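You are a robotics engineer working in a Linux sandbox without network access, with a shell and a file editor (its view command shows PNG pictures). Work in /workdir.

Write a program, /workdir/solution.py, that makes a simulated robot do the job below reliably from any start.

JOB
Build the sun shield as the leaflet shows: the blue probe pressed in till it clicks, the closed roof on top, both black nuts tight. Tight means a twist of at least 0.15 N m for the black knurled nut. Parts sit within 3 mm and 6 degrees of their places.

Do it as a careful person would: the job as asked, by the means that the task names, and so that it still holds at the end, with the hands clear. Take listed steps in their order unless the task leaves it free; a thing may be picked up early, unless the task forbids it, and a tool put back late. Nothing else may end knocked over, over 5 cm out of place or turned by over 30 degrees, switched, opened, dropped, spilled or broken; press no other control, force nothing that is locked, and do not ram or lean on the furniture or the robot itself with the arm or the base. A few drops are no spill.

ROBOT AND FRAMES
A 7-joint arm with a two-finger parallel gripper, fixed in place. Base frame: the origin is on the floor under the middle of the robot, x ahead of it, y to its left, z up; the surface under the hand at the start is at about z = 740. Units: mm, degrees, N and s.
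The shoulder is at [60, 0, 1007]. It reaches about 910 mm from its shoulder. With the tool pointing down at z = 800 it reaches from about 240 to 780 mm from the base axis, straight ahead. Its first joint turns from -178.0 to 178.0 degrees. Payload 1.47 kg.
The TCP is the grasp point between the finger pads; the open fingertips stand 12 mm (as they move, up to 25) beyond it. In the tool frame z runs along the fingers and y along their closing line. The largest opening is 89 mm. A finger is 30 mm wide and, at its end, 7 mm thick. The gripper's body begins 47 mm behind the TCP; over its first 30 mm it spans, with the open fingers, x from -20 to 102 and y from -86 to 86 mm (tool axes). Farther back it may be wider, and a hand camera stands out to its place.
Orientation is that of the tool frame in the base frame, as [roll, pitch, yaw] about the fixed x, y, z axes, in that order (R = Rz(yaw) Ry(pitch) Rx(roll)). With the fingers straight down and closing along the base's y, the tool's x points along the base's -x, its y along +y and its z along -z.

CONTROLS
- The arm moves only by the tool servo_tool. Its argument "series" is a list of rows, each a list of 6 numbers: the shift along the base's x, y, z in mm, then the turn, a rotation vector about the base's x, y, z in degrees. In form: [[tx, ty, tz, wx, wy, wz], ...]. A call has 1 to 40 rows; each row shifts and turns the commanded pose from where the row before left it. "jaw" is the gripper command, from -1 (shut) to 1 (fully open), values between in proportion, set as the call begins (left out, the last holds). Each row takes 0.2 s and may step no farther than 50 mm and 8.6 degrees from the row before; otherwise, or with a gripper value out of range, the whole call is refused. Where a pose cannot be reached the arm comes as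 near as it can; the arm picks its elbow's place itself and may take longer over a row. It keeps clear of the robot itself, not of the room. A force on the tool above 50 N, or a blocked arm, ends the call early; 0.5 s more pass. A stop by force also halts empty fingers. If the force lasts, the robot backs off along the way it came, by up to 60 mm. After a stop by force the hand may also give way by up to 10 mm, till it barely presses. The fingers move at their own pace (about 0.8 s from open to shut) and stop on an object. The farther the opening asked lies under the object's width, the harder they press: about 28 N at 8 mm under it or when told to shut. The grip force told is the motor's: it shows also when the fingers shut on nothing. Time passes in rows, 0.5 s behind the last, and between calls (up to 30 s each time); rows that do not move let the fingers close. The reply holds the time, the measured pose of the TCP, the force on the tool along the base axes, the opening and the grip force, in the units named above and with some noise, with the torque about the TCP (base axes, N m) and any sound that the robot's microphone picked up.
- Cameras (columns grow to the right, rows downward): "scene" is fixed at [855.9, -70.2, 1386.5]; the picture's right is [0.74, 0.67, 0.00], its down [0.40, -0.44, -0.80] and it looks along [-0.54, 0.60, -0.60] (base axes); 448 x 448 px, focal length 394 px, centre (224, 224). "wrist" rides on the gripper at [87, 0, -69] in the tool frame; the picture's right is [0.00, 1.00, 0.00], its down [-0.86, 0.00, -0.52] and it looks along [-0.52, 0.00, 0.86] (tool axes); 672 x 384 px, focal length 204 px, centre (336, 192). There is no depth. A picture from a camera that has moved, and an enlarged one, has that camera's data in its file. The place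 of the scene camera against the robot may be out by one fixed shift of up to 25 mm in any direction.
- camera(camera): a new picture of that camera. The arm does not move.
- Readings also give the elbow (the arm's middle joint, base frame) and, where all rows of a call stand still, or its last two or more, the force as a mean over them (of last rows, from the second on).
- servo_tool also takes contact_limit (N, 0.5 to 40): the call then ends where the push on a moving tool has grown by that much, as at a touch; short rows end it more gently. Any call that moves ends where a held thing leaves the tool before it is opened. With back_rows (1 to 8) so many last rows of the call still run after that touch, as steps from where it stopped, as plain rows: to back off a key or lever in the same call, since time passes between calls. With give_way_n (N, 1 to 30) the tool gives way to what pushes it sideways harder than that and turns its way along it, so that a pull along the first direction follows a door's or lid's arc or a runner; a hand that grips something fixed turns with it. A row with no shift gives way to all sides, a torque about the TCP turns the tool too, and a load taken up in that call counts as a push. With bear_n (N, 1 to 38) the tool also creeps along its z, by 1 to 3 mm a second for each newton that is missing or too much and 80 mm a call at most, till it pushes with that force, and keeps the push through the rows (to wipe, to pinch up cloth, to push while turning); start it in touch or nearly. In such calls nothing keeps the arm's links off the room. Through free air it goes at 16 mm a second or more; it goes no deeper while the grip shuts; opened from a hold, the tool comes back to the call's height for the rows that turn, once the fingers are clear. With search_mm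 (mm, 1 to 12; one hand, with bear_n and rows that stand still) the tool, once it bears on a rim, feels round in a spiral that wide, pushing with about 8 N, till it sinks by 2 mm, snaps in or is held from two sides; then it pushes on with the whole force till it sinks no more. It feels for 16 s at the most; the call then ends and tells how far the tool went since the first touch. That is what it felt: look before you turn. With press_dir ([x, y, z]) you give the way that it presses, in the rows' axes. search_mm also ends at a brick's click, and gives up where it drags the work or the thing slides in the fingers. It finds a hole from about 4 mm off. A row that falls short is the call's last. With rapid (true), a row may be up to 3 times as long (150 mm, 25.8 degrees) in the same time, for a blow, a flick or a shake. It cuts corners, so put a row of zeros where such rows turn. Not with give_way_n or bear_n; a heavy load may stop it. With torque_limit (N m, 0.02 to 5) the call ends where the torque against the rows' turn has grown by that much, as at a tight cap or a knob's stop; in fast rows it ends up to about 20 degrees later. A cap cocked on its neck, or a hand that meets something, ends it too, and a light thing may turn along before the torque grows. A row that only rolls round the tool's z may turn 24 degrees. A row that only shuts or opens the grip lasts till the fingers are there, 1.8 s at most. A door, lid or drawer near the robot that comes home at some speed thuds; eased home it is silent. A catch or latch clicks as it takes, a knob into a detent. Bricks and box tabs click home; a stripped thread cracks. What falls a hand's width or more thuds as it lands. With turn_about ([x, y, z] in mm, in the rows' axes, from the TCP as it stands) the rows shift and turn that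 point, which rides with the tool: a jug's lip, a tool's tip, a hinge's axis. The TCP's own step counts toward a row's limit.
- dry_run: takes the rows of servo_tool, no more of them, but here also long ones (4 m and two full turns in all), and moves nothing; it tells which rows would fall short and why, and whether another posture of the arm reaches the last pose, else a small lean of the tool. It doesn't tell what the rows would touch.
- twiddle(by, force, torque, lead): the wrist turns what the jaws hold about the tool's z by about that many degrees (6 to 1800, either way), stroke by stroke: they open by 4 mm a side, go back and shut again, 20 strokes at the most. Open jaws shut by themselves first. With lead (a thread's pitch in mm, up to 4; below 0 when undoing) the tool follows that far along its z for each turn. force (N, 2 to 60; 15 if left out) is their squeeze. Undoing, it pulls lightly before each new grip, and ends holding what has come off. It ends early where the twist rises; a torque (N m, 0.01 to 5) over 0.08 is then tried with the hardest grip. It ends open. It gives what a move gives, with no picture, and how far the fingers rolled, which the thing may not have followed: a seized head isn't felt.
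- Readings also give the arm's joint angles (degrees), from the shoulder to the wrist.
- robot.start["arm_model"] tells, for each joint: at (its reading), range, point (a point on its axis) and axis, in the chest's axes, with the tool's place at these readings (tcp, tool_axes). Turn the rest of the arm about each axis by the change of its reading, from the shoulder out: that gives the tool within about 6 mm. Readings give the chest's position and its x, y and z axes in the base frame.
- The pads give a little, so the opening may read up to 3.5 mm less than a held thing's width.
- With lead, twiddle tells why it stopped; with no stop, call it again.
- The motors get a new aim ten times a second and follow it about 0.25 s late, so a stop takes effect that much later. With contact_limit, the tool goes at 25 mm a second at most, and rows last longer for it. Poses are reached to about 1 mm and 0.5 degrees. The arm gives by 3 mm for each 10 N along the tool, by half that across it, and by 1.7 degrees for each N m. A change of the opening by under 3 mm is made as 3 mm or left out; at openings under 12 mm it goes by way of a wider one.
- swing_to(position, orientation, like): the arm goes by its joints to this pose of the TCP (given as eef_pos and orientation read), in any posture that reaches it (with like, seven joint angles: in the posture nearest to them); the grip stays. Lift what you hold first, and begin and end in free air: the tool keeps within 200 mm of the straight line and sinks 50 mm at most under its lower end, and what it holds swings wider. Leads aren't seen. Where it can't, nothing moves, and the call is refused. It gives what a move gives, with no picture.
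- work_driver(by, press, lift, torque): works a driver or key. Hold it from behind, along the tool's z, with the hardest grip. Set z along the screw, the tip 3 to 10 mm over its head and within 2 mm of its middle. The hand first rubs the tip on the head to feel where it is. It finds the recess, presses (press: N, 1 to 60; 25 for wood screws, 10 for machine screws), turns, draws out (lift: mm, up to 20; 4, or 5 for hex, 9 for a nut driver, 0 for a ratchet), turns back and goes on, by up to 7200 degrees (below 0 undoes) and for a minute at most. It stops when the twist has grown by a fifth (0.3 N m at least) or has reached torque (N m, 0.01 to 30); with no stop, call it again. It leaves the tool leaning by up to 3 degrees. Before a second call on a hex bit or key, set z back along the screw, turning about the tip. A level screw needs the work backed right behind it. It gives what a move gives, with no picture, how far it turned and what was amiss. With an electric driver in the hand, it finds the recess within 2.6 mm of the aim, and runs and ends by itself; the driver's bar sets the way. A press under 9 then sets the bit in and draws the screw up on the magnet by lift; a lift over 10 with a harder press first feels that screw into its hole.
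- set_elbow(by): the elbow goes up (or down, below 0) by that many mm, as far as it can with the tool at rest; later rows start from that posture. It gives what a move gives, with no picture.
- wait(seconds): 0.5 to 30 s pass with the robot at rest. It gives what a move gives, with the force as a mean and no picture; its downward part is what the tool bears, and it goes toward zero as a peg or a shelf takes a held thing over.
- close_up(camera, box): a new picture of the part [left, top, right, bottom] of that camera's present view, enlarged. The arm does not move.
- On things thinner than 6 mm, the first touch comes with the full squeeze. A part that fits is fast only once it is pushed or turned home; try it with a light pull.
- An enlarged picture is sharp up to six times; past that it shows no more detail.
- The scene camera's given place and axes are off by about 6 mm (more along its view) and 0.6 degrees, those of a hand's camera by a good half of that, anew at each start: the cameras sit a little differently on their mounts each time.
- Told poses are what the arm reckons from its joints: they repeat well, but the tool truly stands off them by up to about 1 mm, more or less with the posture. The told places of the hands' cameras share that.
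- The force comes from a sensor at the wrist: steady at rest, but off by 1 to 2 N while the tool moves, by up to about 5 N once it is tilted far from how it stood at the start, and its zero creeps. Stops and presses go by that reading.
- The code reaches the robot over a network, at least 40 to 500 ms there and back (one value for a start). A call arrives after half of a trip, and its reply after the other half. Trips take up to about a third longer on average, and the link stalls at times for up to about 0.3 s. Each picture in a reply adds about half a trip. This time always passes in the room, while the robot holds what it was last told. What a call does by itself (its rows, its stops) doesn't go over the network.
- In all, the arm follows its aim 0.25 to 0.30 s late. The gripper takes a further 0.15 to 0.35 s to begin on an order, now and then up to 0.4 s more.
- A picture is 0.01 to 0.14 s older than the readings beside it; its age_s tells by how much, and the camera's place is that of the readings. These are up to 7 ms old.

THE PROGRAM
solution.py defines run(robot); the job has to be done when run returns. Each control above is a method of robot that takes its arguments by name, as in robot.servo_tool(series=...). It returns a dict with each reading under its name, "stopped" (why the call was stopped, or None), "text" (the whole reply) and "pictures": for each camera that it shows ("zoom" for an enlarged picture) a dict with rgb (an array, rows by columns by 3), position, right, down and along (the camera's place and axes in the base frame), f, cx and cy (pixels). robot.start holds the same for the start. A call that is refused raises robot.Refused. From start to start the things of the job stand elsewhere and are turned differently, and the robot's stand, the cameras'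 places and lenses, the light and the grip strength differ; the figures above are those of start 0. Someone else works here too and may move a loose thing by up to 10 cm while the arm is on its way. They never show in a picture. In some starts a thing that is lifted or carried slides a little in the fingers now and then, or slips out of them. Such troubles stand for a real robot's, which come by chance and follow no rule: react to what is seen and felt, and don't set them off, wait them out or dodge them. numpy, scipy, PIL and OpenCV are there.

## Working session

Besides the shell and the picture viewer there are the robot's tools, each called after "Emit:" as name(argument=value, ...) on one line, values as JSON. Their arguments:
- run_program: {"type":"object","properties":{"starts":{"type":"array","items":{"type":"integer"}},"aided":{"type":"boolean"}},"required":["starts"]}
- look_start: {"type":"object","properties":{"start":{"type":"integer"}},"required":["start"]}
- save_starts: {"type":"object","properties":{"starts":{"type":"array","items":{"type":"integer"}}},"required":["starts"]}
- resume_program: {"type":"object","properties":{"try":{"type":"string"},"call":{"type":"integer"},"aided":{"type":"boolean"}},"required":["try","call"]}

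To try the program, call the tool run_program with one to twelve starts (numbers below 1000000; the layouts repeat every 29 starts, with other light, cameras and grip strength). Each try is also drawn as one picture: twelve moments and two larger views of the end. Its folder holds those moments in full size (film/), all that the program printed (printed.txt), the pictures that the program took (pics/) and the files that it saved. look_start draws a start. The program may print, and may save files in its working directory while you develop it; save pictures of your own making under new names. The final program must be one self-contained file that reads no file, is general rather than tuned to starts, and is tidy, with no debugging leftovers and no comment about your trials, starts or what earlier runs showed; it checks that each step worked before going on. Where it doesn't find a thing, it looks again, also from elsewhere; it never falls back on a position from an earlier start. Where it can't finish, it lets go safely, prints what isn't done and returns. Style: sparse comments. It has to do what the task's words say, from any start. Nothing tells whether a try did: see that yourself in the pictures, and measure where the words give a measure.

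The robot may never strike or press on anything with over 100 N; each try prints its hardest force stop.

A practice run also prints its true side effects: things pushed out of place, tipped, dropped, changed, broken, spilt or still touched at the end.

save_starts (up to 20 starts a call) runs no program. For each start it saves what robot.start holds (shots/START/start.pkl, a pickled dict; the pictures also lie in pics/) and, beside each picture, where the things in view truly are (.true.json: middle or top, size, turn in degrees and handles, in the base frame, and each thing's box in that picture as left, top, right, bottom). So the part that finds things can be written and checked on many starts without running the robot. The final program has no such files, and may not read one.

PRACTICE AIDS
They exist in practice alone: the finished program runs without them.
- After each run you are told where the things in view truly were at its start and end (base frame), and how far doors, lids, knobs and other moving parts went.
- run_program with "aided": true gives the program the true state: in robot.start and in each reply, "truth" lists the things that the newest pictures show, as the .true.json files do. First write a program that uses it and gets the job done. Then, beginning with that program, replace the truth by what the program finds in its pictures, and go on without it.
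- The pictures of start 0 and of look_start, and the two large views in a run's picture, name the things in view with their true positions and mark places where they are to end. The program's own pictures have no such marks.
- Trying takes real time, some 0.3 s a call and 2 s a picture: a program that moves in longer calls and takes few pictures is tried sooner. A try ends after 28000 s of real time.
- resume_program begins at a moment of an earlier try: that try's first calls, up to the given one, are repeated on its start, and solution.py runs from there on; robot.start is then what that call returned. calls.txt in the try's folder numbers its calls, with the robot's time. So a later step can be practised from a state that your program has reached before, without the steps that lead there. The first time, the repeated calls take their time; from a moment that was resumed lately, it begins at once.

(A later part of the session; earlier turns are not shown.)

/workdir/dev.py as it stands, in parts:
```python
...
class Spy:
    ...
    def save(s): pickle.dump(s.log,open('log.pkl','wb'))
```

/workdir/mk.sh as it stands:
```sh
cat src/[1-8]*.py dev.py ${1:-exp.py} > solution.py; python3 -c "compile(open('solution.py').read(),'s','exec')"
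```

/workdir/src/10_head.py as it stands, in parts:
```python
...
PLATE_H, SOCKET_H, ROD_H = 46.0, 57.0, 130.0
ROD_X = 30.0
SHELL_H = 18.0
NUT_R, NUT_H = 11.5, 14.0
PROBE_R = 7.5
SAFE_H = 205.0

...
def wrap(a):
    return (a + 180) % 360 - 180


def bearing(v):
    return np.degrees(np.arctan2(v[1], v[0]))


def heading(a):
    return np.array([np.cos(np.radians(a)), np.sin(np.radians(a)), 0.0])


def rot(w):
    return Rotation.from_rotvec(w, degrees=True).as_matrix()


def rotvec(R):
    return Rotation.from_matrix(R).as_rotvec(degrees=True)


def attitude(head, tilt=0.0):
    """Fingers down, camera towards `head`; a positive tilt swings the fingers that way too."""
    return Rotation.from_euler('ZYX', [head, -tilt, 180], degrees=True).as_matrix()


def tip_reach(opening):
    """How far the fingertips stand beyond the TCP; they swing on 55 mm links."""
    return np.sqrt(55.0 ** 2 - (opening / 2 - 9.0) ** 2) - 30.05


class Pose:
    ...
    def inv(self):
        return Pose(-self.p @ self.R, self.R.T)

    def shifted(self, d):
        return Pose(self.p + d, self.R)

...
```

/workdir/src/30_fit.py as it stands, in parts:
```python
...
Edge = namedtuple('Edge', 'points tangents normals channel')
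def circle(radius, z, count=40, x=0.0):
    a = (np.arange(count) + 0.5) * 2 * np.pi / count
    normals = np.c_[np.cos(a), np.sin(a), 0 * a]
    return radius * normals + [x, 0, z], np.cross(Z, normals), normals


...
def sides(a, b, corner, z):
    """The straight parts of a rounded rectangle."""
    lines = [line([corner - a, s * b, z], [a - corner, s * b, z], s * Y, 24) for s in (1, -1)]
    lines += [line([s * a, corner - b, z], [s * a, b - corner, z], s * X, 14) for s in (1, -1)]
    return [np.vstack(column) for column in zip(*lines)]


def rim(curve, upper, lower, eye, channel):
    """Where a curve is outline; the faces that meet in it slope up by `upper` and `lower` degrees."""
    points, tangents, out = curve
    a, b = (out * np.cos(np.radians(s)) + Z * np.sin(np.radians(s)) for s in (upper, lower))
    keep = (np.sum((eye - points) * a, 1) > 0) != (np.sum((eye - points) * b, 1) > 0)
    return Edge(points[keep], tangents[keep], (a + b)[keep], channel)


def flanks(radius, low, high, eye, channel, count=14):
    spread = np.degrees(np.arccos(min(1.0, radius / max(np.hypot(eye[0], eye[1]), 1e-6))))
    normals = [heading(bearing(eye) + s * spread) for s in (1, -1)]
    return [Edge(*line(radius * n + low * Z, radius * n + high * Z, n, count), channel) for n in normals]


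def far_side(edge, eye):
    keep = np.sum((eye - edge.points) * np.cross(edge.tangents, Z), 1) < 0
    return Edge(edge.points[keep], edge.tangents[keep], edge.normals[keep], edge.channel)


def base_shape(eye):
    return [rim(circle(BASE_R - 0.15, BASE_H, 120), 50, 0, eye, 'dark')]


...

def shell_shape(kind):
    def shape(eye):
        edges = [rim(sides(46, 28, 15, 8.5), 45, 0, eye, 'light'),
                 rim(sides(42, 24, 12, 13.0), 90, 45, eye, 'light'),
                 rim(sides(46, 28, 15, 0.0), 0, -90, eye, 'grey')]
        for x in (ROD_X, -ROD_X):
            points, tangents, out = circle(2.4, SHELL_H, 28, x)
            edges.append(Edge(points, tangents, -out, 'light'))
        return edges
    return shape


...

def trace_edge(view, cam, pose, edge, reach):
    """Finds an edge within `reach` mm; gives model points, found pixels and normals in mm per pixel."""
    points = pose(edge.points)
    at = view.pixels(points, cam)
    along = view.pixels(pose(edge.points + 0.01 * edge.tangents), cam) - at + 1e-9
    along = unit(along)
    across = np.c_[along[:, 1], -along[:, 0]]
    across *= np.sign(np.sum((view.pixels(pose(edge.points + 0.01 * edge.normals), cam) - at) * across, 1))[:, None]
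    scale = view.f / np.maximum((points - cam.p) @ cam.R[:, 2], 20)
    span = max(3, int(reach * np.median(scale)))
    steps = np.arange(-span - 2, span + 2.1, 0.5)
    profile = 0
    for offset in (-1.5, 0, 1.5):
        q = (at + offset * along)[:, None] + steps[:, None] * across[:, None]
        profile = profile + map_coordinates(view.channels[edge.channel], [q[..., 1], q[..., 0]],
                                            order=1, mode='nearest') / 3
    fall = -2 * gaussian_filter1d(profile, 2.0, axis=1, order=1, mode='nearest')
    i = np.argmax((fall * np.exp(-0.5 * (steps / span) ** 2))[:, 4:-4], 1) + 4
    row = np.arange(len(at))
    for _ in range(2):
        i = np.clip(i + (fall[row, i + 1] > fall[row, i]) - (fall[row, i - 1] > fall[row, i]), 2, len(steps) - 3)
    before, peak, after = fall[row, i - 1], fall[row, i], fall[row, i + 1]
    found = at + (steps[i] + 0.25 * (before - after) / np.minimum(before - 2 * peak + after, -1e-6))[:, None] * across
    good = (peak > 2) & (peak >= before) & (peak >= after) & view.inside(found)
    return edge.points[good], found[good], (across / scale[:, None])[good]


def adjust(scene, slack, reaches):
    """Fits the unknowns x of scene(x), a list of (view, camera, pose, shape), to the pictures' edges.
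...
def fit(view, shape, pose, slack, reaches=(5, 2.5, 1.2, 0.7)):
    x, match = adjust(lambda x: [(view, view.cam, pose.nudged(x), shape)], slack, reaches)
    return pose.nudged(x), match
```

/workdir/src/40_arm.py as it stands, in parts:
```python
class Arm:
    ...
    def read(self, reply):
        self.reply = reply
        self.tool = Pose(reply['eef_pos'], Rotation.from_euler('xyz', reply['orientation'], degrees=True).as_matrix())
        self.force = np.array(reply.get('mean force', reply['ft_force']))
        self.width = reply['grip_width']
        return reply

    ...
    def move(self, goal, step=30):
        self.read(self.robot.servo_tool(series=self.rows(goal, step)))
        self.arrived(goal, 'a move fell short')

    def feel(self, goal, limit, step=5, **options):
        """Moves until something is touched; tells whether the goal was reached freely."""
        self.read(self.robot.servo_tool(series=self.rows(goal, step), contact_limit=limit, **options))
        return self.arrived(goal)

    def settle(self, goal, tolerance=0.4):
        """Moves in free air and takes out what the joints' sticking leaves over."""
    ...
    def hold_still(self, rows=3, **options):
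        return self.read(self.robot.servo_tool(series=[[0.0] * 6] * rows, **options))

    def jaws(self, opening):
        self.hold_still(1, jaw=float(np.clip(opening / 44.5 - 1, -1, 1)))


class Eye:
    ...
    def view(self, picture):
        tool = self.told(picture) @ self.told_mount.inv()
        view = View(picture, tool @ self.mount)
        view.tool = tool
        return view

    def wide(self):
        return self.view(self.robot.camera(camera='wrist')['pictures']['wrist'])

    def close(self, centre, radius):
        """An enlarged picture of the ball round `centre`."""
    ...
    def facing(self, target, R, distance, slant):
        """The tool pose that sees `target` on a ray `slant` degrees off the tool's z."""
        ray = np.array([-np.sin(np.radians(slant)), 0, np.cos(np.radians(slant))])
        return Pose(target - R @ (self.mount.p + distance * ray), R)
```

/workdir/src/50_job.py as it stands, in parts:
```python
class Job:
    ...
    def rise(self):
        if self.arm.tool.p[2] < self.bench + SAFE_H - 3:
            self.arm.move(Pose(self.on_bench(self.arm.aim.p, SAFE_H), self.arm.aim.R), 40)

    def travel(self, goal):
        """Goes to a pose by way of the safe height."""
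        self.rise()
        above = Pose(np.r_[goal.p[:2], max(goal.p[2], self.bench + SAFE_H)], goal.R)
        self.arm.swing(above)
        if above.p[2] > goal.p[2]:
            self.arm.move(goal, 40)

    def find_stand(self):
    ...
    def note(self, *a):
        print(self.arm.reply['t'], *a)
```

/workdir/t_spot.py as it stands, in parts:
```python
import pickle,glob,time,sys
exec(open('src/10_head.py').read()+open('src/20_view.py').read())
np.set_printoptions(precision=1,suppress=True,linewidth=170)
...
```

View /workdir/pics/a.png

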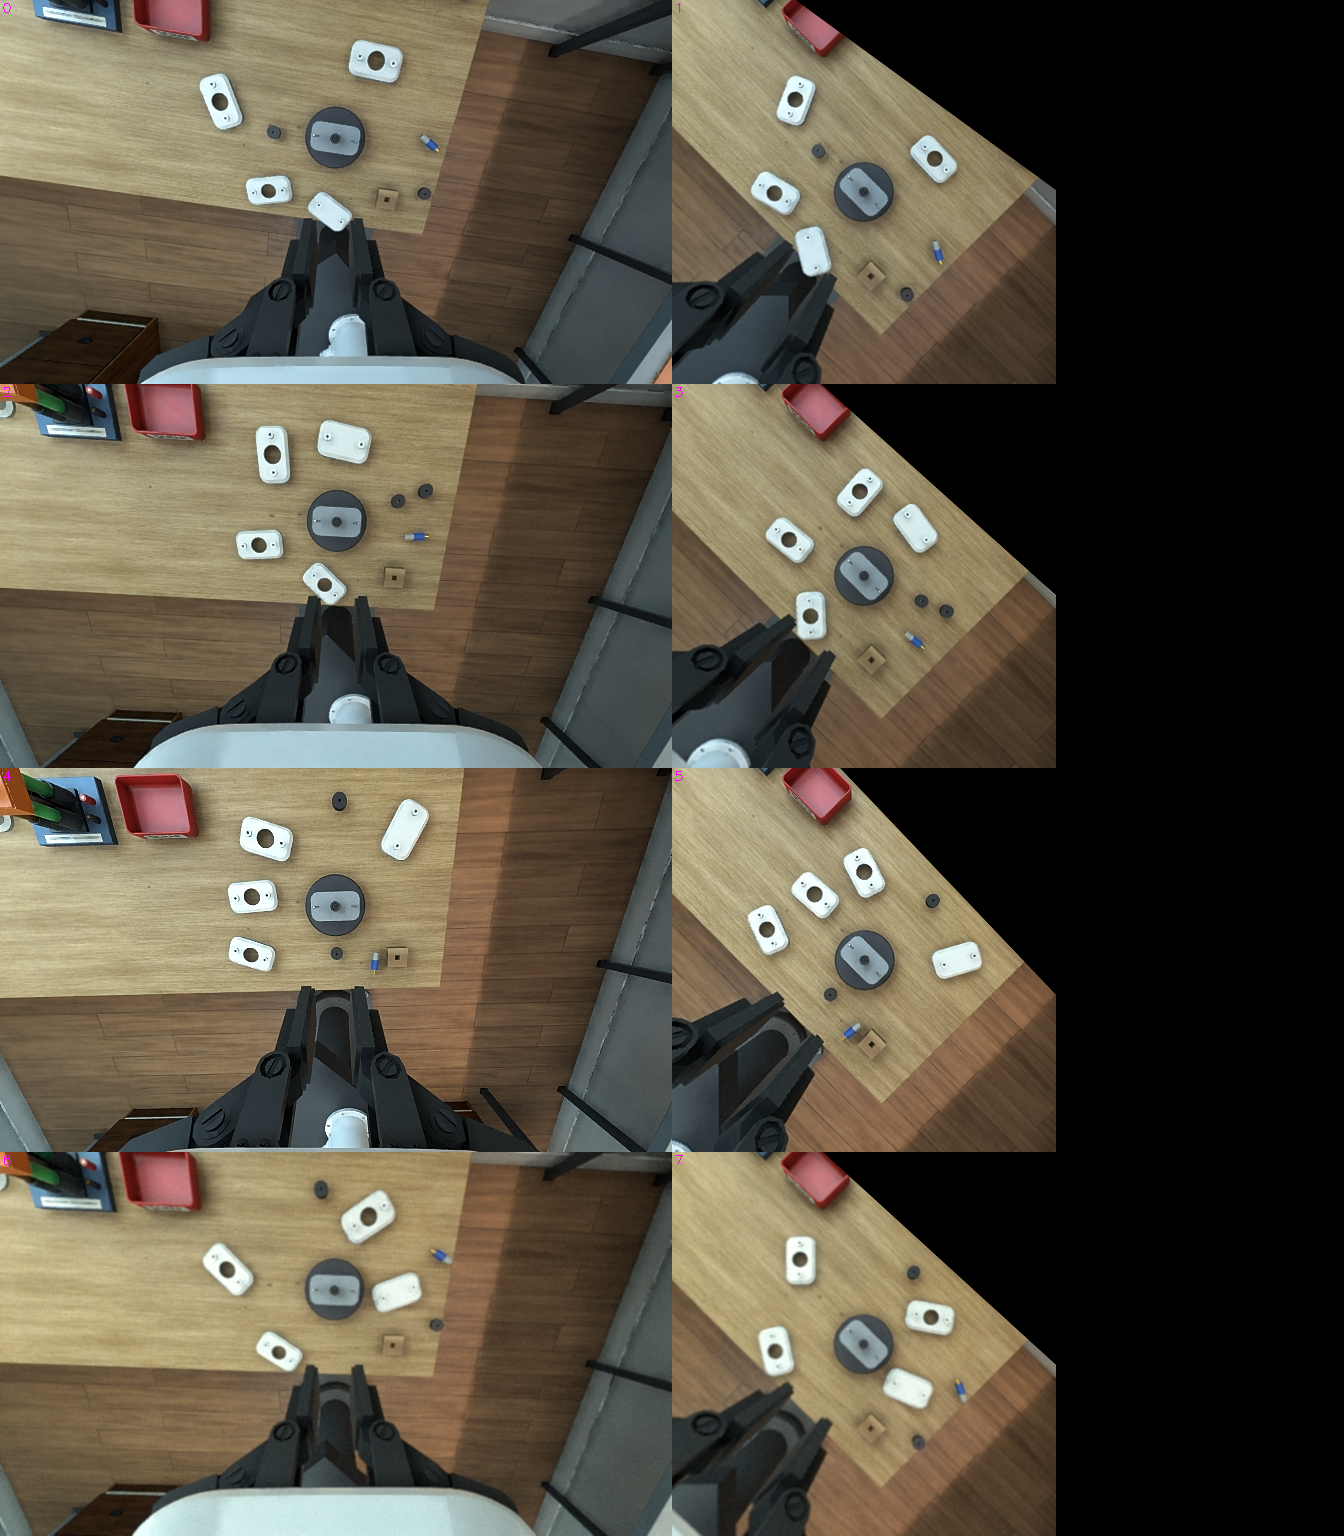

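```bash
cd /workdir && python3 - <<'EOF'
import re
s=open('src/30_fit.py').read()
a=s.index('def far_side'); b=s.index('def base_shape')
s=s[:a]+'''def bore(radius, z, x=0.0):
    points, tangents, out = circle(radius, z, 28, x)
    return Edge(points, tangents, -out, 'light')


'''+s[b:]
a=s.index('def shell_shape'); b=s.index('def trace_edge')
s=s[:a]+'''def roof_shape(eye):
    return [rim(sides(46.05, 28, 16, 9), 50, 0, eye, 'light'), rim(sides(41.4, 23.4, 13, 14), 90, 50, eye, 'light'),
            rim(sides(46.05, 28, 16, 0), 0, -90, eye, 'grey'), bore(2.43, SHELL_H, ROD_X), bore(2.43, SHELL_H, -ROD_X)]


def ring_shape(eye):
    return roof_shape(eye) + [bore(15.7, 14)]


def nut_shape(eye):
    return [rim(circle(NUT_R, NUT_H, 60), 90, 0, eye, 'dark'), rim(circle(NUT_R, 4.2, 60), 0, -90, eye, 'dark'),
            bore(2.27, NUT_H), *flanks(NUT_R, 6, 12, eye, 'dark', 6)]


def probe_shape(eye):
    edges = flanks(PROBE_R - 0.05, -9, 9, eye, 'blue') + flanks(6.05, 14, 22, eye, 'grey', 10)
    edges += [rim(circle(PROBE_R, -10), 0, -90, eye, 'blue'), rim(circle(3.8, CAP_END), 90, 30, eye, 'grey'),
              rim(circle(6.05, 23.6), 30, 0, eye, 'grey')]
    return edges


'''+s[b:]
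open('src/30_fit.py','w').write(s)
s=open('src/10_head.py').read()
s=s.replace("NUT_R, NUT_H = 11.5, 14.0\nPROBE_R = 7.5\n","NUT_R, NUT_H = 12.6, 14.0\nPROBE_R, PLUG_END, CAP_END = 7.5, 20.0, 27.0\n")
open('src/10_head.py','w').write(s)
EOF
cat > exp.py <<'EOF'
SHAPE={'ring':ring_shape,'roof':roof_shape,'nut':nut_shape,'probe':probe_shape}
RAD={'ring':55,'roof':55,'nut':20,'probe':32}
def lying(view,shape,pose):
    def moved(x): return Pose(pose.p+[x[0],x[1],0],rot(x[2]*Z)@pose.R)
    x,m=adjust(lambda x:[(view,view.cam,moved(x),shape)],[5,5,6],(6,3,1.5,.7))
    return moved(x),m
def survey(job):
    S=job.stand; side=bearing(S.p)
    job.travel(job.eye.facing(S.p,attitude(side,16),420,16)); v=job.eye.wide()
    return [p for fn in (spot_shells,spot_nuts,spot_probes) for p in fn(v,S.p,330) if np.linalg.norm((p.pose.p-S.p)[:2])>60]
def pick(job,kind,grip,opening,slack):
    arm,eye=job.arm,job.eye
    P=min([p for p in survey(job) if p.kind==kind and p.score>.75],key=lambda p:np.linalg.norm(p.pose.p)).pose
    arm.jaws(opening)
    G=grip(P); job.travel(G.shifted(70*Z))
    for h in (30,):
        P,m=lying(eye.close(P.p+5*Z,RAD[kind]*1.2),SHAPE[kind],P); job.note('lying',kind,P.p,m)
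        G=grip(P); arm.move(G.shifted(h*Z))
    P,m=lying(eye.close(P.p+5*Z,RAD[kind]*1.2),SHAPE[kind],P); job.note('lying',kind,P.p,m)
    G=grip(P); ok=arm.feel(G,6); job.note('down',ok,arm.tool.p-G.p)
    eye.close(P.p+5*Z,RAD[kind]*1.2)
    arm.jaws(0); held=arm.tool.inv()@P
    arm.move(arm.aim.shifted(30*Z),10)
    return inhand(job,kind,held,slack)
def inhand(job,kind,held,slack):
    arm,eye=job.arm,job.eye
    v=eye.close((arm.tool@held)(5*Z),RAD[kind]*1.15)
    P,m=fit(v,SHAPE[kind],v.tool@held,slack); new=v.tool.inv()@P
    job.note('held',new.p,'d',new.p-held.p,rotvec(new.R@held.R.T),m,arm.width)
    job.robot.log[-1]['fit']=(kind,P.p,P.R)
    return new
def shellgrip(P):
    h=min((P.yaw,P.yaw+180),key=lambda h:abs(wrap(h-bearing(P.p))))
    return Pose(P.p+(2+tip_reach(56))*Z,attitude(h))
def run(robot):
    spy=Spy(robot); job=Job(spy); spy.job=job; arm,eye=job.arm,job.eye
    try:
        job.find_stand(); S=job.stand
        for level,kind in enumerate(('ring','ring','ring','roof')):
            sl=[5,1,3,1,8,1]
            held=pick(job,kind,shellgrip,70,sl)
            seat=min((Pose(S(PLATE_H*Z+18*level*Z),rot(a*Z)@S.R) for a in (0,180)),key=lambda q:abs(wrap((q@held.inv()).yaw-arm.tool.yaw)))
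            over=Pose(S((ROD_H+6)*Z),seat.R)
            job.travel((over@held.inv()).shifted(10*Z))
            held=inhand(job,kind,held,sl)
            arm.settle(over@held.inv()); job.note('settled',arm.tool.p-(over@held.inv()).p)
            G=seat@held.inv()
            ok=arm.feel(arm.aim.shifted((G.p[2]-arm.aim.p[2]-8)*Z),6,3)
            arm.hold_still()
            job.note('seat',ok,S.inv()((arm.tool@held).p),arm.force)
            held=inhand(job,kind,held,sl)
            arm.jaws(66)
            job.rise()
            eye.close(S(100*Z),60)
    finally:
        spy.save()
EOF
sh mk.sh
```

```text
(no output)
```

Emit:
run_program(starts=[2], aided=true)

```text
start 2: the program ran to its end; ended at 183 s after 145 calls; force stops 0; side effects: none; picture: runs/010_start2/film.png
truly, at the start (base frame, mm): white louvre ring middle [140.0, 420.0, 749.0], turned 149.0 degrees; white louvre ring middle [180.0, 601.0, 749.0], turned 70.0 degrees; white louvre ring middle [450.0, 487.0, 749.0], turned 133.0 degrees; white shield roof middle [214.0, 306.0, 749.0], turned 105.0 degrees; blue air probe middle [458.0, 304.0, 747.0], turned 105.0 degrees; black knurled nut middle [224.0, 503.0, 747.0], turned -131.0 degrees; black knurled nut middle [397.0, 223.0, 747.0], turned -155.0 degrees; wooden probe holder middle [327.0, 260.0, 747.0], turned -45.0 degrees; shield stand middle [313.0, 423.0, 805.0], turned -45.0 degrees
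truly, at the end (base frame, mm): white louvre ring middle [312.0, 423.0, 795.0], turned 135.0 degrees; white louvre ring middle [312.0, 424.0, 813.0], turned 135.0 degrees; white louvre ring middle [313.0, 424.0, 831.0], turned 135.0 degrees; white shield roof middle [312.0, 424.0, 849.0], turned 135.0 degrees; blue air probe middle [458.0, 304.0, 747.0], turned 105.0 degrees; black knurled nut middle [224.0, 503.0, 747.0], turned -131.0 degrees; black knurled nut middle [397.0, 223.0, 747.0], turned -155.0 degrees; shield stand middle [313.0, 423.0, 805.0], turned -45.0 degrees; wooden probe holder middle [327.0, 260.0, 747.0], turned -45.0 degrees; shield leaflet middle [550.0, 691.0, 873.0], turned -46.0 degrees; scrap tray middle [223.0, 753.0, 754.0], turned -45.0 degrees
44.3 calibrate [ 0.16 -1.08 -2.59  0.29  0.48 -0.12  1.38  5.92  0.12 -0.02] 0.8657587548638133 2
44.3 stand [312.26 423.11 740.12] -45.01735696089202
54.5 lying ring [139.69 420.08 740.12] 0.9875
55.9 lying ring [140.   419.61 740.12] 0.9375
58.2 down True [-0.5  -0.31  0.01]
61.9 held [ 0.06  0.26 23.31] d [ 0.27 -0.47 -0.16] [-0.27  0.33  0.34] 0.81875 56.0
66.7 held [-0.08  0.27 23.4 ] d [-0.14  0.    0.09] [-0.04 -0.07 -0.  ] 0.8375 56.0
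70.4 settled [ 0.31 -0.14  0.07]
78.0 seat False [ 1.04 -0.02 57.17] [ 0.27 -2.46 -1.47]
78.0 held [ 0.02  0.26 23.41] d [ 0.1  -0.    0.01] [ 0.12  0.08 -0.06] 0.625 56.0
90.0 lying ring [179.63 601.68 740.12] 0.98125
91.3 lying ring [179.34 601.58 740.12] 0.99375
93.7 down True [0.46 0.62 0.41]
97.2 held [-0.98  0.21 23.75] d [-0.3   0.55 -0.63] [-0.17  0.15 -0.36] 0.8875 56.0
102.5 held [-1.11  0.28 23.84] d [-0.12  0.07  0.09] [-0.21 -0.05 -0.02] 0.84375 56.0
103.7 settled [0.13 0.35 0.14]
110.9 seat False [ 0.3   0.39 64.13] [ 0.17 -0.14  0.42]
110.9 held [-0.98  0.26 23.76] d [ 0.13 -0.02 -0.08] [-0.08  0.11  0.  ] 0.6875 56.0
123.4 lying ring [449.42 487.14 740.12] 0.9625
124.8 lying ring [449.37 487.19 740.12] 1.0
127.1 down True [ 0.63 -0.09  0.21]
130.7 held [-0.27  0.23 23.29] d [-0.92  0.3  -0.28] [-0.12  0.33  0.03] 0.9375 56.0
136.6 held [-0.4   0.27 23.4 ] d [-0.13  0.04  0.11] [-0.1  -0.05 -0.02] 0.825 56.0
141.3 settled [-0.1   0.21 -0.12]
147.3 seat False [ 0.59  0.88 82.28] [ 0.23 -0.25  0.63]
147.3 held [-0.52  0.23 23.47] d [-0.12 -0.04  0.07] [ 0.03 -0.11  0.02] 0.75625 56.0
159.0 lying roof [213.02 306.67 740.12] 1.0
160.5 lying roof [213.26 306.08 740.12] 0.9015151515151515
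162.8 down True [ 0.44 -0.08  0.31]
166.3 held [ 0.12  0.21 23.65] d [-0.11  0.62 -0.43] [-0.04  0.28 -0.04] 0.9696969696969697 56.0
171.4 held [-0.01  0.24 23.77] d [-0.13  0.03  0.12] [-0.14 -0.07 -0.01] 0.8106060606060606 56.0
174.5 settled [-0.04 -0.1  -0.29]
179.3 seat False [  0.36   0.5  100.41] [ 0.15 -0.38  0.65]
179.3 held [ 2.82  0.56 23.44] d [ 2.83  0.32 -0.33] [-0.05 -2.48 -0.4 ] 0.5075757575757576 56.0
```

```bash
cd /workdir && sed -n '44,100p' runs/010_start2/trace.txt | cut -c1-330
```

```text
44 50.7 servo hold_still<jaws<pick {'jaw': 0.57} [272.5, 370.1, 1066.5] [179.9, -16.1, 53.7] F [0.06, -0.3, 0.03] [0.05, -0.01, 0.02] w 69.7 0.1 [ 59 -23   2 128  -2  59   8] 
45 53.2 swing swing<travel<pick  [139.7, 421.1, 945.2] [-179.8, -0.1, 150.0] F [0.1, -0.2, 0.2] [0.04, 0.01, 0.0] w 69.7 0.1 [ 75  -6   4 128   1  59 -71] 
46 54.5 servo move<travel<pick  [140.0, 420.8, 834.1] [-179.7, 0.0, 149.9] F [-0.2, -0.3, 0.3] [0.05, -0.02, 0.0] w 69.7 0.0 [ 74   4   5 136   0  40 -70] 
47    pic 15 close<pick<run
48 55.9 servo move<pick<run  [139.8, 419.9, 793.4] [-180.0, -0.1, 149.3] F [0.3, -0.5, 0.4] [0.07, 0.03, 0.0] w 69.7 0.1 [ 78  10   1 138   0  33 -70] 
49    pic 16 close<pick<run
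50 58.2 servo feel<pick<run {'contact_limit': 6} [139.5, 419.3, 763.7] [-179.9, -0.1, 148.9] F [0.0, -0.1, 0.2] [0.01, 0.0, 0.0] w 69.7 0.1 [ 78  14   1 138   0  28 -70] 
51    pic 17 close<pick<run
52 60.5 servo hold_still<jaws<pick {'jaw': -1.0} [139.5, 419.1, 763.6] [-179.9, -0.1, 148.9] F [0.01, -0.23, 0.34] [0.03, 0.0, 0.01] w 56.0 28.1 [ 78  14   1 138   0  28 -70] 
53 61.9 servo move<pick<run  [139.5, 419.4, 793.8] [-179.9, -0.1, 148.9] F [0.0, -0.4, -0.1] [0.07, -0.01, 0.0] w 56.0 28.1 [ 78  10   2 138   0  33 -70] 
54    pic 18 close<inhand<pick
55 63.7 servo move<rise<travel  [139.5, 418.9, 945.5] [-179.9, -0.1, 148.9] F [0.0, -0.2, 0.0] [0.04, 0.0, 0.01] w 56.0 27.6 [ 76  -7   3 128   1  59 -70] 
56 65.8 swing swing<travel<run  [311.6, 423.6, 944.8] [-179.6, 0.3, 135.1] F [-0.1, -0.4, -0.1] [0.06, -0.02, 0.0] w 56.0 28.4 [ 64   6  -5 114   0  61 -76] 
57 66.7 servo move<travel<run  [311.7, 424.0, 910.4] [-179.6, 0.2, 135.1] F [-0.3, -0.2, -0.1] [0.05, -0.04, 0.0] w 56.0 27.3 [ 57   8   3 117  -1  56 -75] 
58    pic 19 close<inhand<run
59 68.6 servo move<settle<run  [311.7, 423.4, 899.5] [-179.6, 0.3, 135.1] F [0.1, -0.1, -0.1] [0.03, 0.02, 0.01] w 56.0 28.2 [ 57   9   3 118  -1  54 -75] 
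60 69.5 servo move<settle<run  [312.3, 422.5, 903.5] [-179.6, 0.3, 135.1] F [0.1, -0.2, -0.1] [0.02, 0.01, 0.0] w 56.0 27.5 [ 56   8   3 117  -1  55 -75] 
61 70.4 servo move<settle<run  [312.4, 423.0, 899.6] [-179.6, 0.3, 135.1] F [0.1, -0.2, -0.2] [0.04, 0.0, -0.01] w 56.0 28.1 [ 56   9   3 118  -1  54 -75] 
62 76.8 servo feel<run<<module> {'contact_limit': 6} [312.7, 422.3, 820.6] [-179.5, 0.2, 135.1] F [0.2, -2.1, -0.3] [0.12, 0.03, 0.04] w 56.0 28.2 [ 56  16   3 122  -2  42 -75] ["stopped in row 29: the force on the tool changed by as much as was asked; the commanded pose now lies on the row's line, as far along as the tool got"]
63 78.0 servo hold_still<run<<module>  [312.8, 422.4, 820.7] [-179.6, 0.2, 135.2] F [0.27, -2.46, -1.47] [0.12, 0.0, 0.05] w 56.0 27.8 [ 56  16   3 122  -2  42 -75] 
64    pic 20 close<inhand<run
65 79.6 servo hold_still<jaws<run {'jaw': 0.48} [312.7, 422.5, 820.8] [-179.7, 0.1, 135.1] F [1.69, -2.01, -2.48] [0.08, 0.04, 0.0] w 66.1 0.1 [ 56  16   4 122  -2  42 -75] 
66 81.1 servo move<rise<run  [312.3, 422.7, 945.6] [-179.7, 0.2, 135.2] F [0.1, -0.2, -0.1] [0.03, 0.02, 0.0] w 66.1 0.1 [ 54   6   5 114  -1  61 -76] 
67    pic 21 close<run<<module>
68 83.8 swing swing<travel<survey  [272.5, 371.0, 1067.1] [-179.8, -16.0, 53.6] F [0.1, 0.0, 0.2] [0.02, 0.01, 0.02] w 66.1 0.1 [ 59 -23   2 128  -1  59   8] 
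69    pic 22 wide<survey<pick
70 86.5 servo hold_still<jaws<pick {'jaw': 0.57} [272.4, 370.8, 1066.7] [-179.9, -16.0, 53.7] F [0.07, -0.14, 0.0] [0.01, 0.01, 0.02] w 70.0 0.2 [ 59 -23   2 128  -1  59   8] 
71 88.5 swing swing<travel<pick  [180.1, 601.4, 945.2] [179.9, 0.1, 69.7] F [0.0, -0.1, -0.1] [0.02, 0.0, 0.01] w 70.0 0.1 [77 29  2 81 -1 70 10] 
72 90.0 servo move<travel<pick  [180.5, 601.3, 833.8] [180.0, 0.1, 70.2] F [0.1, -0.3, 0.1] [0.04, 0.01, 0.01] w 70.0 0.1 [76 36  3 90 -2 55 10] 
73    pic 23 close<pick<run
74 91.3 servo move<pick<run  [179.9, 602.5, 795.0] [180.0, 0.0, 70.2] F [-0.1, -0.1, 0.6] [0.03, -0.01, 0.0] w 70.0 0.1 [76 39  3 91 -2 50 10] 
75    pic 24 close<pick<run
76 93.7 servo feel<pick<run {'contact_limit': 6} [179.8, 602.2, 764.1] [180.0, 0.0, 70.2] F [0.0, -0.1, 0.2] [0.02, 0.0, 0.0] w 70.0 0.0 [78 42  2 91 -1 47  9] 
77    pic 25 close<pick<run
78 95.9 servo hold_still<jaws<pick {'jaw': -1.0} [179.9, 602.1, 764.5] [180.0, 0.0, 69.9] F [0.06, -0.19, 0.3] [0.05, 0.01, 0.01] w 56.0 27.6 [78 42  2 91 -1 47 10] 
79 97.2 servo move<pick<run  [180.2, 602.0, 794.3] [180.0, 0.0, 69.9] F [-0.1, 0.0, -0.3] [0.01, -0.02, 0.01] w 56.0 27.8 [77 39  2 91 -1 50 10] 
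80    pic 26 close<inhand<pick
81 99.0 servo move<rise<travel  [179.6, 601.2, 944.5] [180.0, 0.1, 70.0] F [0.2, -0.1, -0.9] [0.02, 0.02, 0.01] w 56.0 27.8 [76 29  3 81 -2 70 10] 
82 101.5 swing swing<travel<run  [311.5, 424.0, 945.3] [-179.9, 0.0, 134.5] F [0.1, -0.2, 0.0] [0.03, 0.01, 0.0] w 56.0 27.9 [ 57   6   2 114   0  61 -75] 
83 102.5 servo move<travel<run  [311.5, 423.7, 909.3] [-179.8, 0.0, 134.5] F [0.1, 0.0, 0.0] [0.01, 0.01, 0.0] w 56.0 27.7 [ 57   8   3 117   0  55 -75] 
84    pic 27 close<inhand<run
85 103.7 servo move<settle<run  [311.5, 424.2, 900.1] [-179.9, 0.0, 134.5] F [-0.1, -0.1, 0.0] [0.02, -0.02, 0.01] w 56.0 27.6 [ 57   9   3 118   0  54 -75] 
86 109.6 servo feel<run<<module> {'contact_limit': 6} [311.8, 423.8, 828.1] [-179.9, 0.0, 134.5] F [0.3, -0.1, 0.6] [0.0, 0.03, 0.01] w 56.0 27.3 [ 56  16   3 122  -1  43 -74] ["stopped in row 26: the force on the tool changed by as much as was asked; the commanded pose now lies on the row's line, as far along as the tool got"]
87 110.9 servo hold_still<run<<module>  [311.8, 423.8, 828.1] [-179.9, 0.0, 134.5] F [0.17, -0.14, 0.42] [0.03, 0.01, 0.01] w 56.0 27.5 [ 56  16   3 122  -1  43 -74] 
88    pic 28 close<inhand<run
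89 112.5 servo hold_still<jaws<run {'jaw': 0.48} [311.6, 423.6, 828.1] [-179.6, 0.1, 134.5] F [0.12, -0.03, 0.23] [0.0, 0.03, 0.0] w 66.1 0.0 [ 56  16   3 122  -1  43 -74] 
90 113.7 servo move<rise<run  [311.1, 423.7, 944.5] [-179.7, 0.1, 134.5] F [0.0, -0.1, -0.2] [-0.01, 0.0, 0.0] w 66.1 0.0 [ 55   6   5 114   0  61 -75] 
91    pic 29 close<run<<module>
92 116.5 swing swing<travel<survey  [272.7, 370.5, 1067.1] [179.9, -15.9, 53.6] F [0.1, 0.0, 0.0] [0.0, 0.01, 0.01] w 66.1 0.0 [ 59 -23   2 128  -2  59   8] 
93    pic 30 wide<survey<pick
94 119.3 servo hold_still<jaws<pick {'jaw': 0.57} [272.6, 370.7, 1067.3] [179.9, -15.9, 53.5] F [0.18, 0.03, -0.02] [0.0, 0.03, 0.02] w 70.0 0.0 [ 59 -23   2 128  -2  59   8] 
95 122.0 swing swing<travel<pick  [450.9, 487.0, 945.7] [-179.9, -0.3, 135.2] F [0.1, 0.1, 0.1] [-0.01, 0.01, 0.0] w 70.0 0.1 [ 48  32   4  77  -2  72 -83] 
96 123.4 servo move<travel<pick  [450.3, 486.8, 833.7] [-179.9, -0.2, 135.1] F [0.0, -0.2, 0.2] [0.03, 0.01, 0.0] w 70.0 0.1 [ 49  38   3  86  -2  56 -83] 
97    pic 31 close<pick<run
98 124.8 servo move<pick<run  [449.6, 487.3, 794.5] [179.9, 0.2, 133.2] F [-0.1, 0.0, 0.7] [0.0, -0.01, 0.01] w 70.0 0.0 [ 50  41   2  88  -2  52 -80] 
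99    pic 32 close<pick<run
100 127.1 servo feel<pick<run {'contact_limit': 6} [450.0, 487.1, 763.9] [-179.9, 0.0, 133.1] F [0.2, 0.0, 0.3] [0.0, 0.02, 0.0] w 70.0 0.1 [ 49  44   2  88  -2  48 -80] 
```

View /workdir/runs/010_start2/film.png

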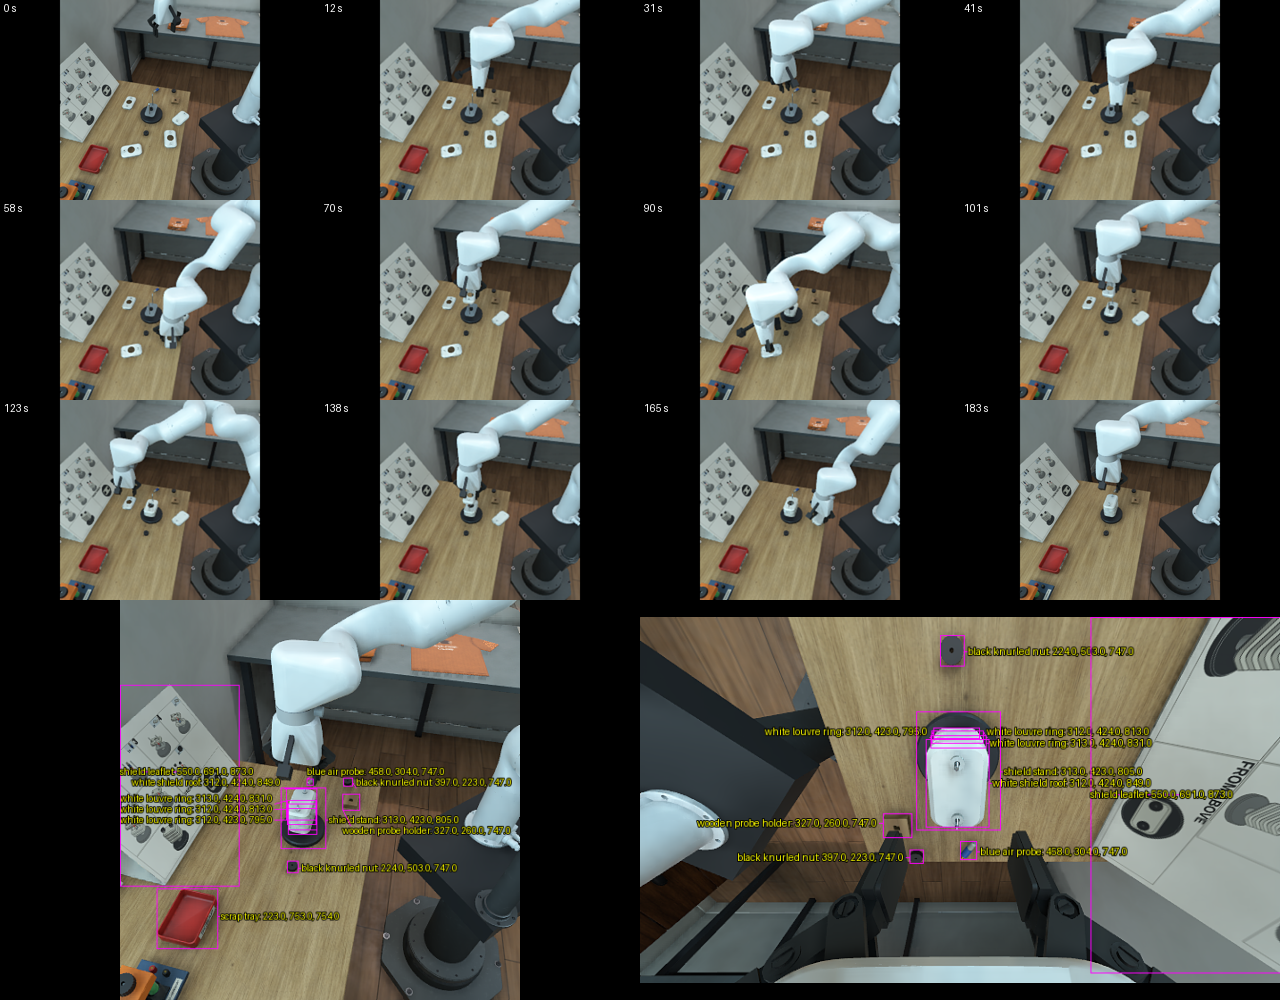

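```bash
cd /workdir && python3 - <<'EOF'
s=open('exp.py').read()
s=s[:s.index('def shellgrip')]+'''def shellgrip(P):
    h=min((P.yaw,P.yaw+180),key=lambda h:abs(wrap(h-bearing(P.p))))
    return Pose(P.p+(2+tip_reach(56))*Z-5*heading(h),attitude(h))
def nutgrip(P):
    return Pose(P.p+(4.5+tip_reach(25))*Z,attitude(bearing(P.p)))
def probegrip(P):
    R=attitude(bearing(P.R[:,2]),-22)
    return Pose(P([0,0,17])-6*Z-R@[15,0,tip_reach(15)],R)
def probe(job):
    arm,eye,S=job.arm,job.eye,job.stand
    sl=[4,1,4,1,6,.01]
    held=pick(job,'probe',probegrip,30,[3,1,3,1,6,.01])
    h=min((S.yaw+90,S.yaw-90),key=lambda h:abs(wrap(h-bearing(S.p))))
    def goal(z):
        R=attitude(h,68); a=R@held.R[:,2]; c=np.cross(a,Z); R=rot(np.degrees(c))@R
        return Pose(S(z*Z)-R@held([0,0,-PLUG_END]),R)
    job.travel(goal(140))
    held=inhand(job,'probe',held,[3,1,3,1,6,.01])
    arm.move(goal(SOCKET_H+15),15)
    held=inhand(job,'probe',held,[3,1,3,1,6,.01])
    arm.settle(goal(SOCKET_H+4)); job.note('settled',arm.tool.p-goal(SOCKET_H+4).p)
    eye.close(S(SOCKET_H*Z),25); eye.wide()
    for lim in (5,10,15):
        ok=arm.feel(arm.aim.shifted([0,0,S.p[2]+38-(arm.aim@held)([0,0,-PLUG_END])[2]]),lim,1.5)
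        job.note('ins',ok,S.inv()((arm.tool@held)([0,0,-PLUG_END])),arm.force)
        held=inhand(job,'probe',held,[3,1,3,1,6,.01])
        if 'click' in arm.reply['text']: break
    arm.jaws(22)
    arm.move(arm.aim.shifted(-35*heading(h)+10*Z),10)
    eye.close(S(70*Z),35)
    job.rise(); arm.jaws(0)
    G=Pose(S((SOCKET_H+10+CAP_END+tip_reach(0)+15)*Z),attitude(S.yaw))
    job.travel(G); 
    for lim in (4,15,30):
        arm.feel(Pose(S((SOCKET_H+10+CAP_END+tip_reach(0)-15)*Z),G.R),lim,1.5); job.note('press',lim,S.inv()(arm.tool([0,0,tip_reach(0)])),arm.force)
    job.rise()
def run(robot):
    spy=Spy(robot); job=Job(spy); spy.job=job; arm,eye=job.arm,job.eye
    try:
        job.find_stand(); S=job.stand
        probe(job)
        for level,kind in enumerate(('ring','ring','ring','roof')):
            sl=[5,1,3,1,8,1]
            held=pick(job,kind,shellgrip,70,sl)
            seat=min((Pose(S(PLATE_H*Z+18*level*Z),rot(a*Z)@S.R) for a in (0,180)),key=lambda q:abs(wrap((q@held.inv()).yaw-arm.tool.yaw)))
            over=Pose(S((ROD_H+6)*Z),seat.R)
            job.travel((over@held.inv()).shifted(10*Z))
            held=inhand(job,kind,held,sl)
            arm.settle(over@held.inv()); job.note('settled',arm.tool.p-(over@held.inv()).p)
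            G=seat@held.inv()
            ok=arm.feel(arm.aim.shifted((G.p[2]-arm.aim.p[2]-8)*Z),6,3)
            arm.hold_still()
            job.note('seat',ok,S.inv()((arm.tool@held).p),arm.force)
            arm.jaws(66)
            job.rise()
            eye.close(S(100*Z),60)
        for x in (30,-30):
            sl=[3,1,2,1,6,.01]
            held=pick(job,'nut',nutgrip,40,sl)
            R=attitude(bearing(S.p))
            def goal(z): return Pose(S([x,0,z])-R@held.p,R)
            job.travel(goal(ROD_H+14))
            held=inhand(job,'nut',held,sl)
            arm.settle(goal(ROD_H+4))
            ok=arm.feel(arm.aim.shifted(-20*Z),4,1.5); arm.hold_still()
            job.note('nut on',ok,S.inv()((arm.tool@held).p),arm.force)
            eye.close(arm.tool([0,0,15]),25)
            for k in range(8):
                r=arm.read(spy.twiddle(by=720,torque=.2,lead=1.0,force=15)); arm.aim=arm.tool
                job.note('tw',S.inv()(arm.tool.p),arm.force)
                v=eye.close(arm.tool([0,0,15]),25); P,m=fit(v,nut_shape,Pose(S([x,0,S.inv()((arm.tool@held).p)[2]])),[1,1,4,2,2,.01]); job.note('   nut',S.inv()(P.p),m)
                if 'tight' in r['text'] or r['stopped']: break
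            job.rise()
            eye.close(S(120*Z),60)
    finally:
        spy.save()
'''
open('exp.py','w').write(s)
EOF
sh mk.sh
```

```text
(no output)
```

Emit:
run_program(starts=[2], aided=true)

```text
start 2: the program ran to its end; ended at 487 s after 254 calls; force stops 0; side effects: none; picture: runs/011_start2/film.png
truly, at the start (base frame, mm): white louvre ring middle [140.0, 420.0, 749.0], turned 149.0 degrees; white louvre ring middle [180.0, 601.0, 749.0], turned 70.0 degrees; white louvre ring middle [450.0, 487.0, 749.0], turned 133.0 degrees; white shield roof middle [214.0, 306.0, 749.0], turned 105.0 degrees; blue air probe middle [458.0, 304.0, 747.0], turned 105.0 degrees; black knurled nut middle [224.0, 503.0, 747.0], turned -131.0 degrees; black knurled nut middle [397.0, 223.0, 747.0], turned -155.0 degrees; wooden probe holder middle [327.0, 260.0, 747.0], turned -45.0 degrees; shield stand middle [313.0, 423.0, 805.0], turned -45.0 degrees
truly, at the end (base frame, mm): white louvre ring middle [313.0, 423.0, 795.0], turned 136.0 degrees; white louvre ring middle [313.0, 422.0, 813.0], turned 136.0 degrees; white louvre ring middle [314.0, 423.0, 831.0], turned 136.0 degrees; white shield roof middle [313.0, 422.0, 849.0], turned 136.0 degrees; blue air probe middle [384.0, 341.0, 748.0], turned 126.0 degrees; black knurled nut middle [183.0, 624.0, 747.0], turned 112.0 degrees; black knurled nut middle [335.0, 401.0, 865.0], turned -150.0 degrees; shield stand middle [313.0, 422.0, 805.0], turned -44.0 degrees; wooden probe holder middle [327.0, 260.0, 747.0], turned -45.0 degrees; shield leaflet middle [550.0, 691.0, 873.0], turned -46.0 degrees; scrap tray middle [223.0, 753.0, 754.0], turned -45.0 degrees
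  0.3  23.64] d [-0.09  0.03  0.14] [ 0.    0.01 -0.02] 0.83125 56.0
123.3 settled [-0.09  0.19  0.33]
131.7 seat False [ 0.15  0.37 46.34] [-0.07 -0.32  0.67]
144.5 lying ring [179.78 601.8  740.41] 0.98125
146.6 lying ring [179.57 601.53 740.41] 0.9
149.0 down True [0.75 0.37 0.13]
152.3 held [ 4.13  0.24 24.02] d [-0.16  0.78 -0.15] [-0.08  0.21 -0.03] 0.89375 56.0
158.2 held [ 4.05  0.29 24.1 ] d [-0.09  0.05  0.07] [-0.17 -0.03 -0.04] 0.825 56.0
167.3 settled [-0.86 -0.47  0.27]
174.6 seat False [ 0.47  0.09 64.17] [-0.02 -0.18  0.68]
186.5 lying ring [449.34 487.17 740.41] 0.98125
187.9 lying ring [449.46 486.91 740.41] 1.0
190.3 down True [-0.27  0.65  0.13]
193.7 held [ 4.36  0.29 23.64] d [-0.15  0.32  0.07] [-0.12  0.26 -0.  ] 0.95625 56.0
199.6 held [ 4.28  0.29 23.73] d [-0.08  0.    0.08] [-0.06 -0.04 -0.02] 0.825 56.0
207.8 settled [-0.61 -0.12  0.23]
213.8 seat False [ 0.37  0.49 82.14] [ 0.23 -0.07  0.38]
225.1 lying roof [213.06 306.38 740.41] 1.0
226.4 lying roof [213.12 306.48 740.41] 1.0
228.8 down True [ 0.71 -0.14  0.13]
232.3 held [ 4.9   0.17 23.79] d [ 0.07  1.26 -0.39] [-0.05  0.2  -0.41] 0.9696969696969697 56.0
237.2 held [ 4.81  0.23 23.89] d [-0.09  0.07  0.1 ] [-0.14 -0.05 -0.02] 0.8333333333333334 56.0
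241.9 settled [0.3  0.15 0.18]
246.9 seat False [  0.12   0.36 100.19] [0.13 0.04 0.55]
258.4 lying nut [396.29 223.2  740.41] 1.0
259.9 lying nut [396.8  223.18 740.41] 1.0
262.2 down True [ 0.4   0.72 -0.75]
265.2 held [-1.08  0.29 29.1 ] d [-0.42 -0.14  0.31] [-0.15  0.35  0.  ] 0.76 23.5
269.3 held [-1.11  0.28 29.04] d [-0.02 -0.01 -0.07] [ 0.09 -0.29 -0.  ] 0.59 23.5
274.4 nut on False [ 31.48  -0.54 121.96] [ 0.99 -3.08  0.58]
323.4 tw [ 31.04   0.68 149.59] [0.15 0.14 0.27]
323.4    nut [ 30.47   0.3  120.43] 1.0
374.4 tw [ 31.68  -0.1  147.69] [-0.01  0.35  0.58]
374.4    nut [ 30.77   0.34 119.13] 1.0
424.2 tw [ 32.46  -0.74 146.59] [-0.23  0.18  0.63]
424.2    nut [ 31.03   0.28 117.61] 0.95
437.8 tw [ 32.32  -0.88 146.59] [-0.06  0.15  0.63]
437.8    nut [ 30.88   0.31 117.39] 0.95
447.8 lying nut [223.67 503.12 740.41] 0.99
449.2 lying nut [223.83 503.21 740.41] 0.99
451.6 down True [-0.73  0.09  0.25]
454.4 held [-0.85  0.32 30.02] d [-1.06 -0.33  0.23] [-0.35  0.43  0.  ] 0.94 24.9
458.9 held [-1.14  0.24 30.24] d [-0.29 -0.09  0.22] [ 0.45 -0.22 -0.  ] 0.78 24.9
464.0 nut on False [-29.62   0.15 129.45] [ 0.   -0.26  0.73]
485.0 tw [-31.68   1.16 157.39] [0.02 0.04 0.71]
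485.0    nut [-29.81   0.39 124.5 ] 0.11
```

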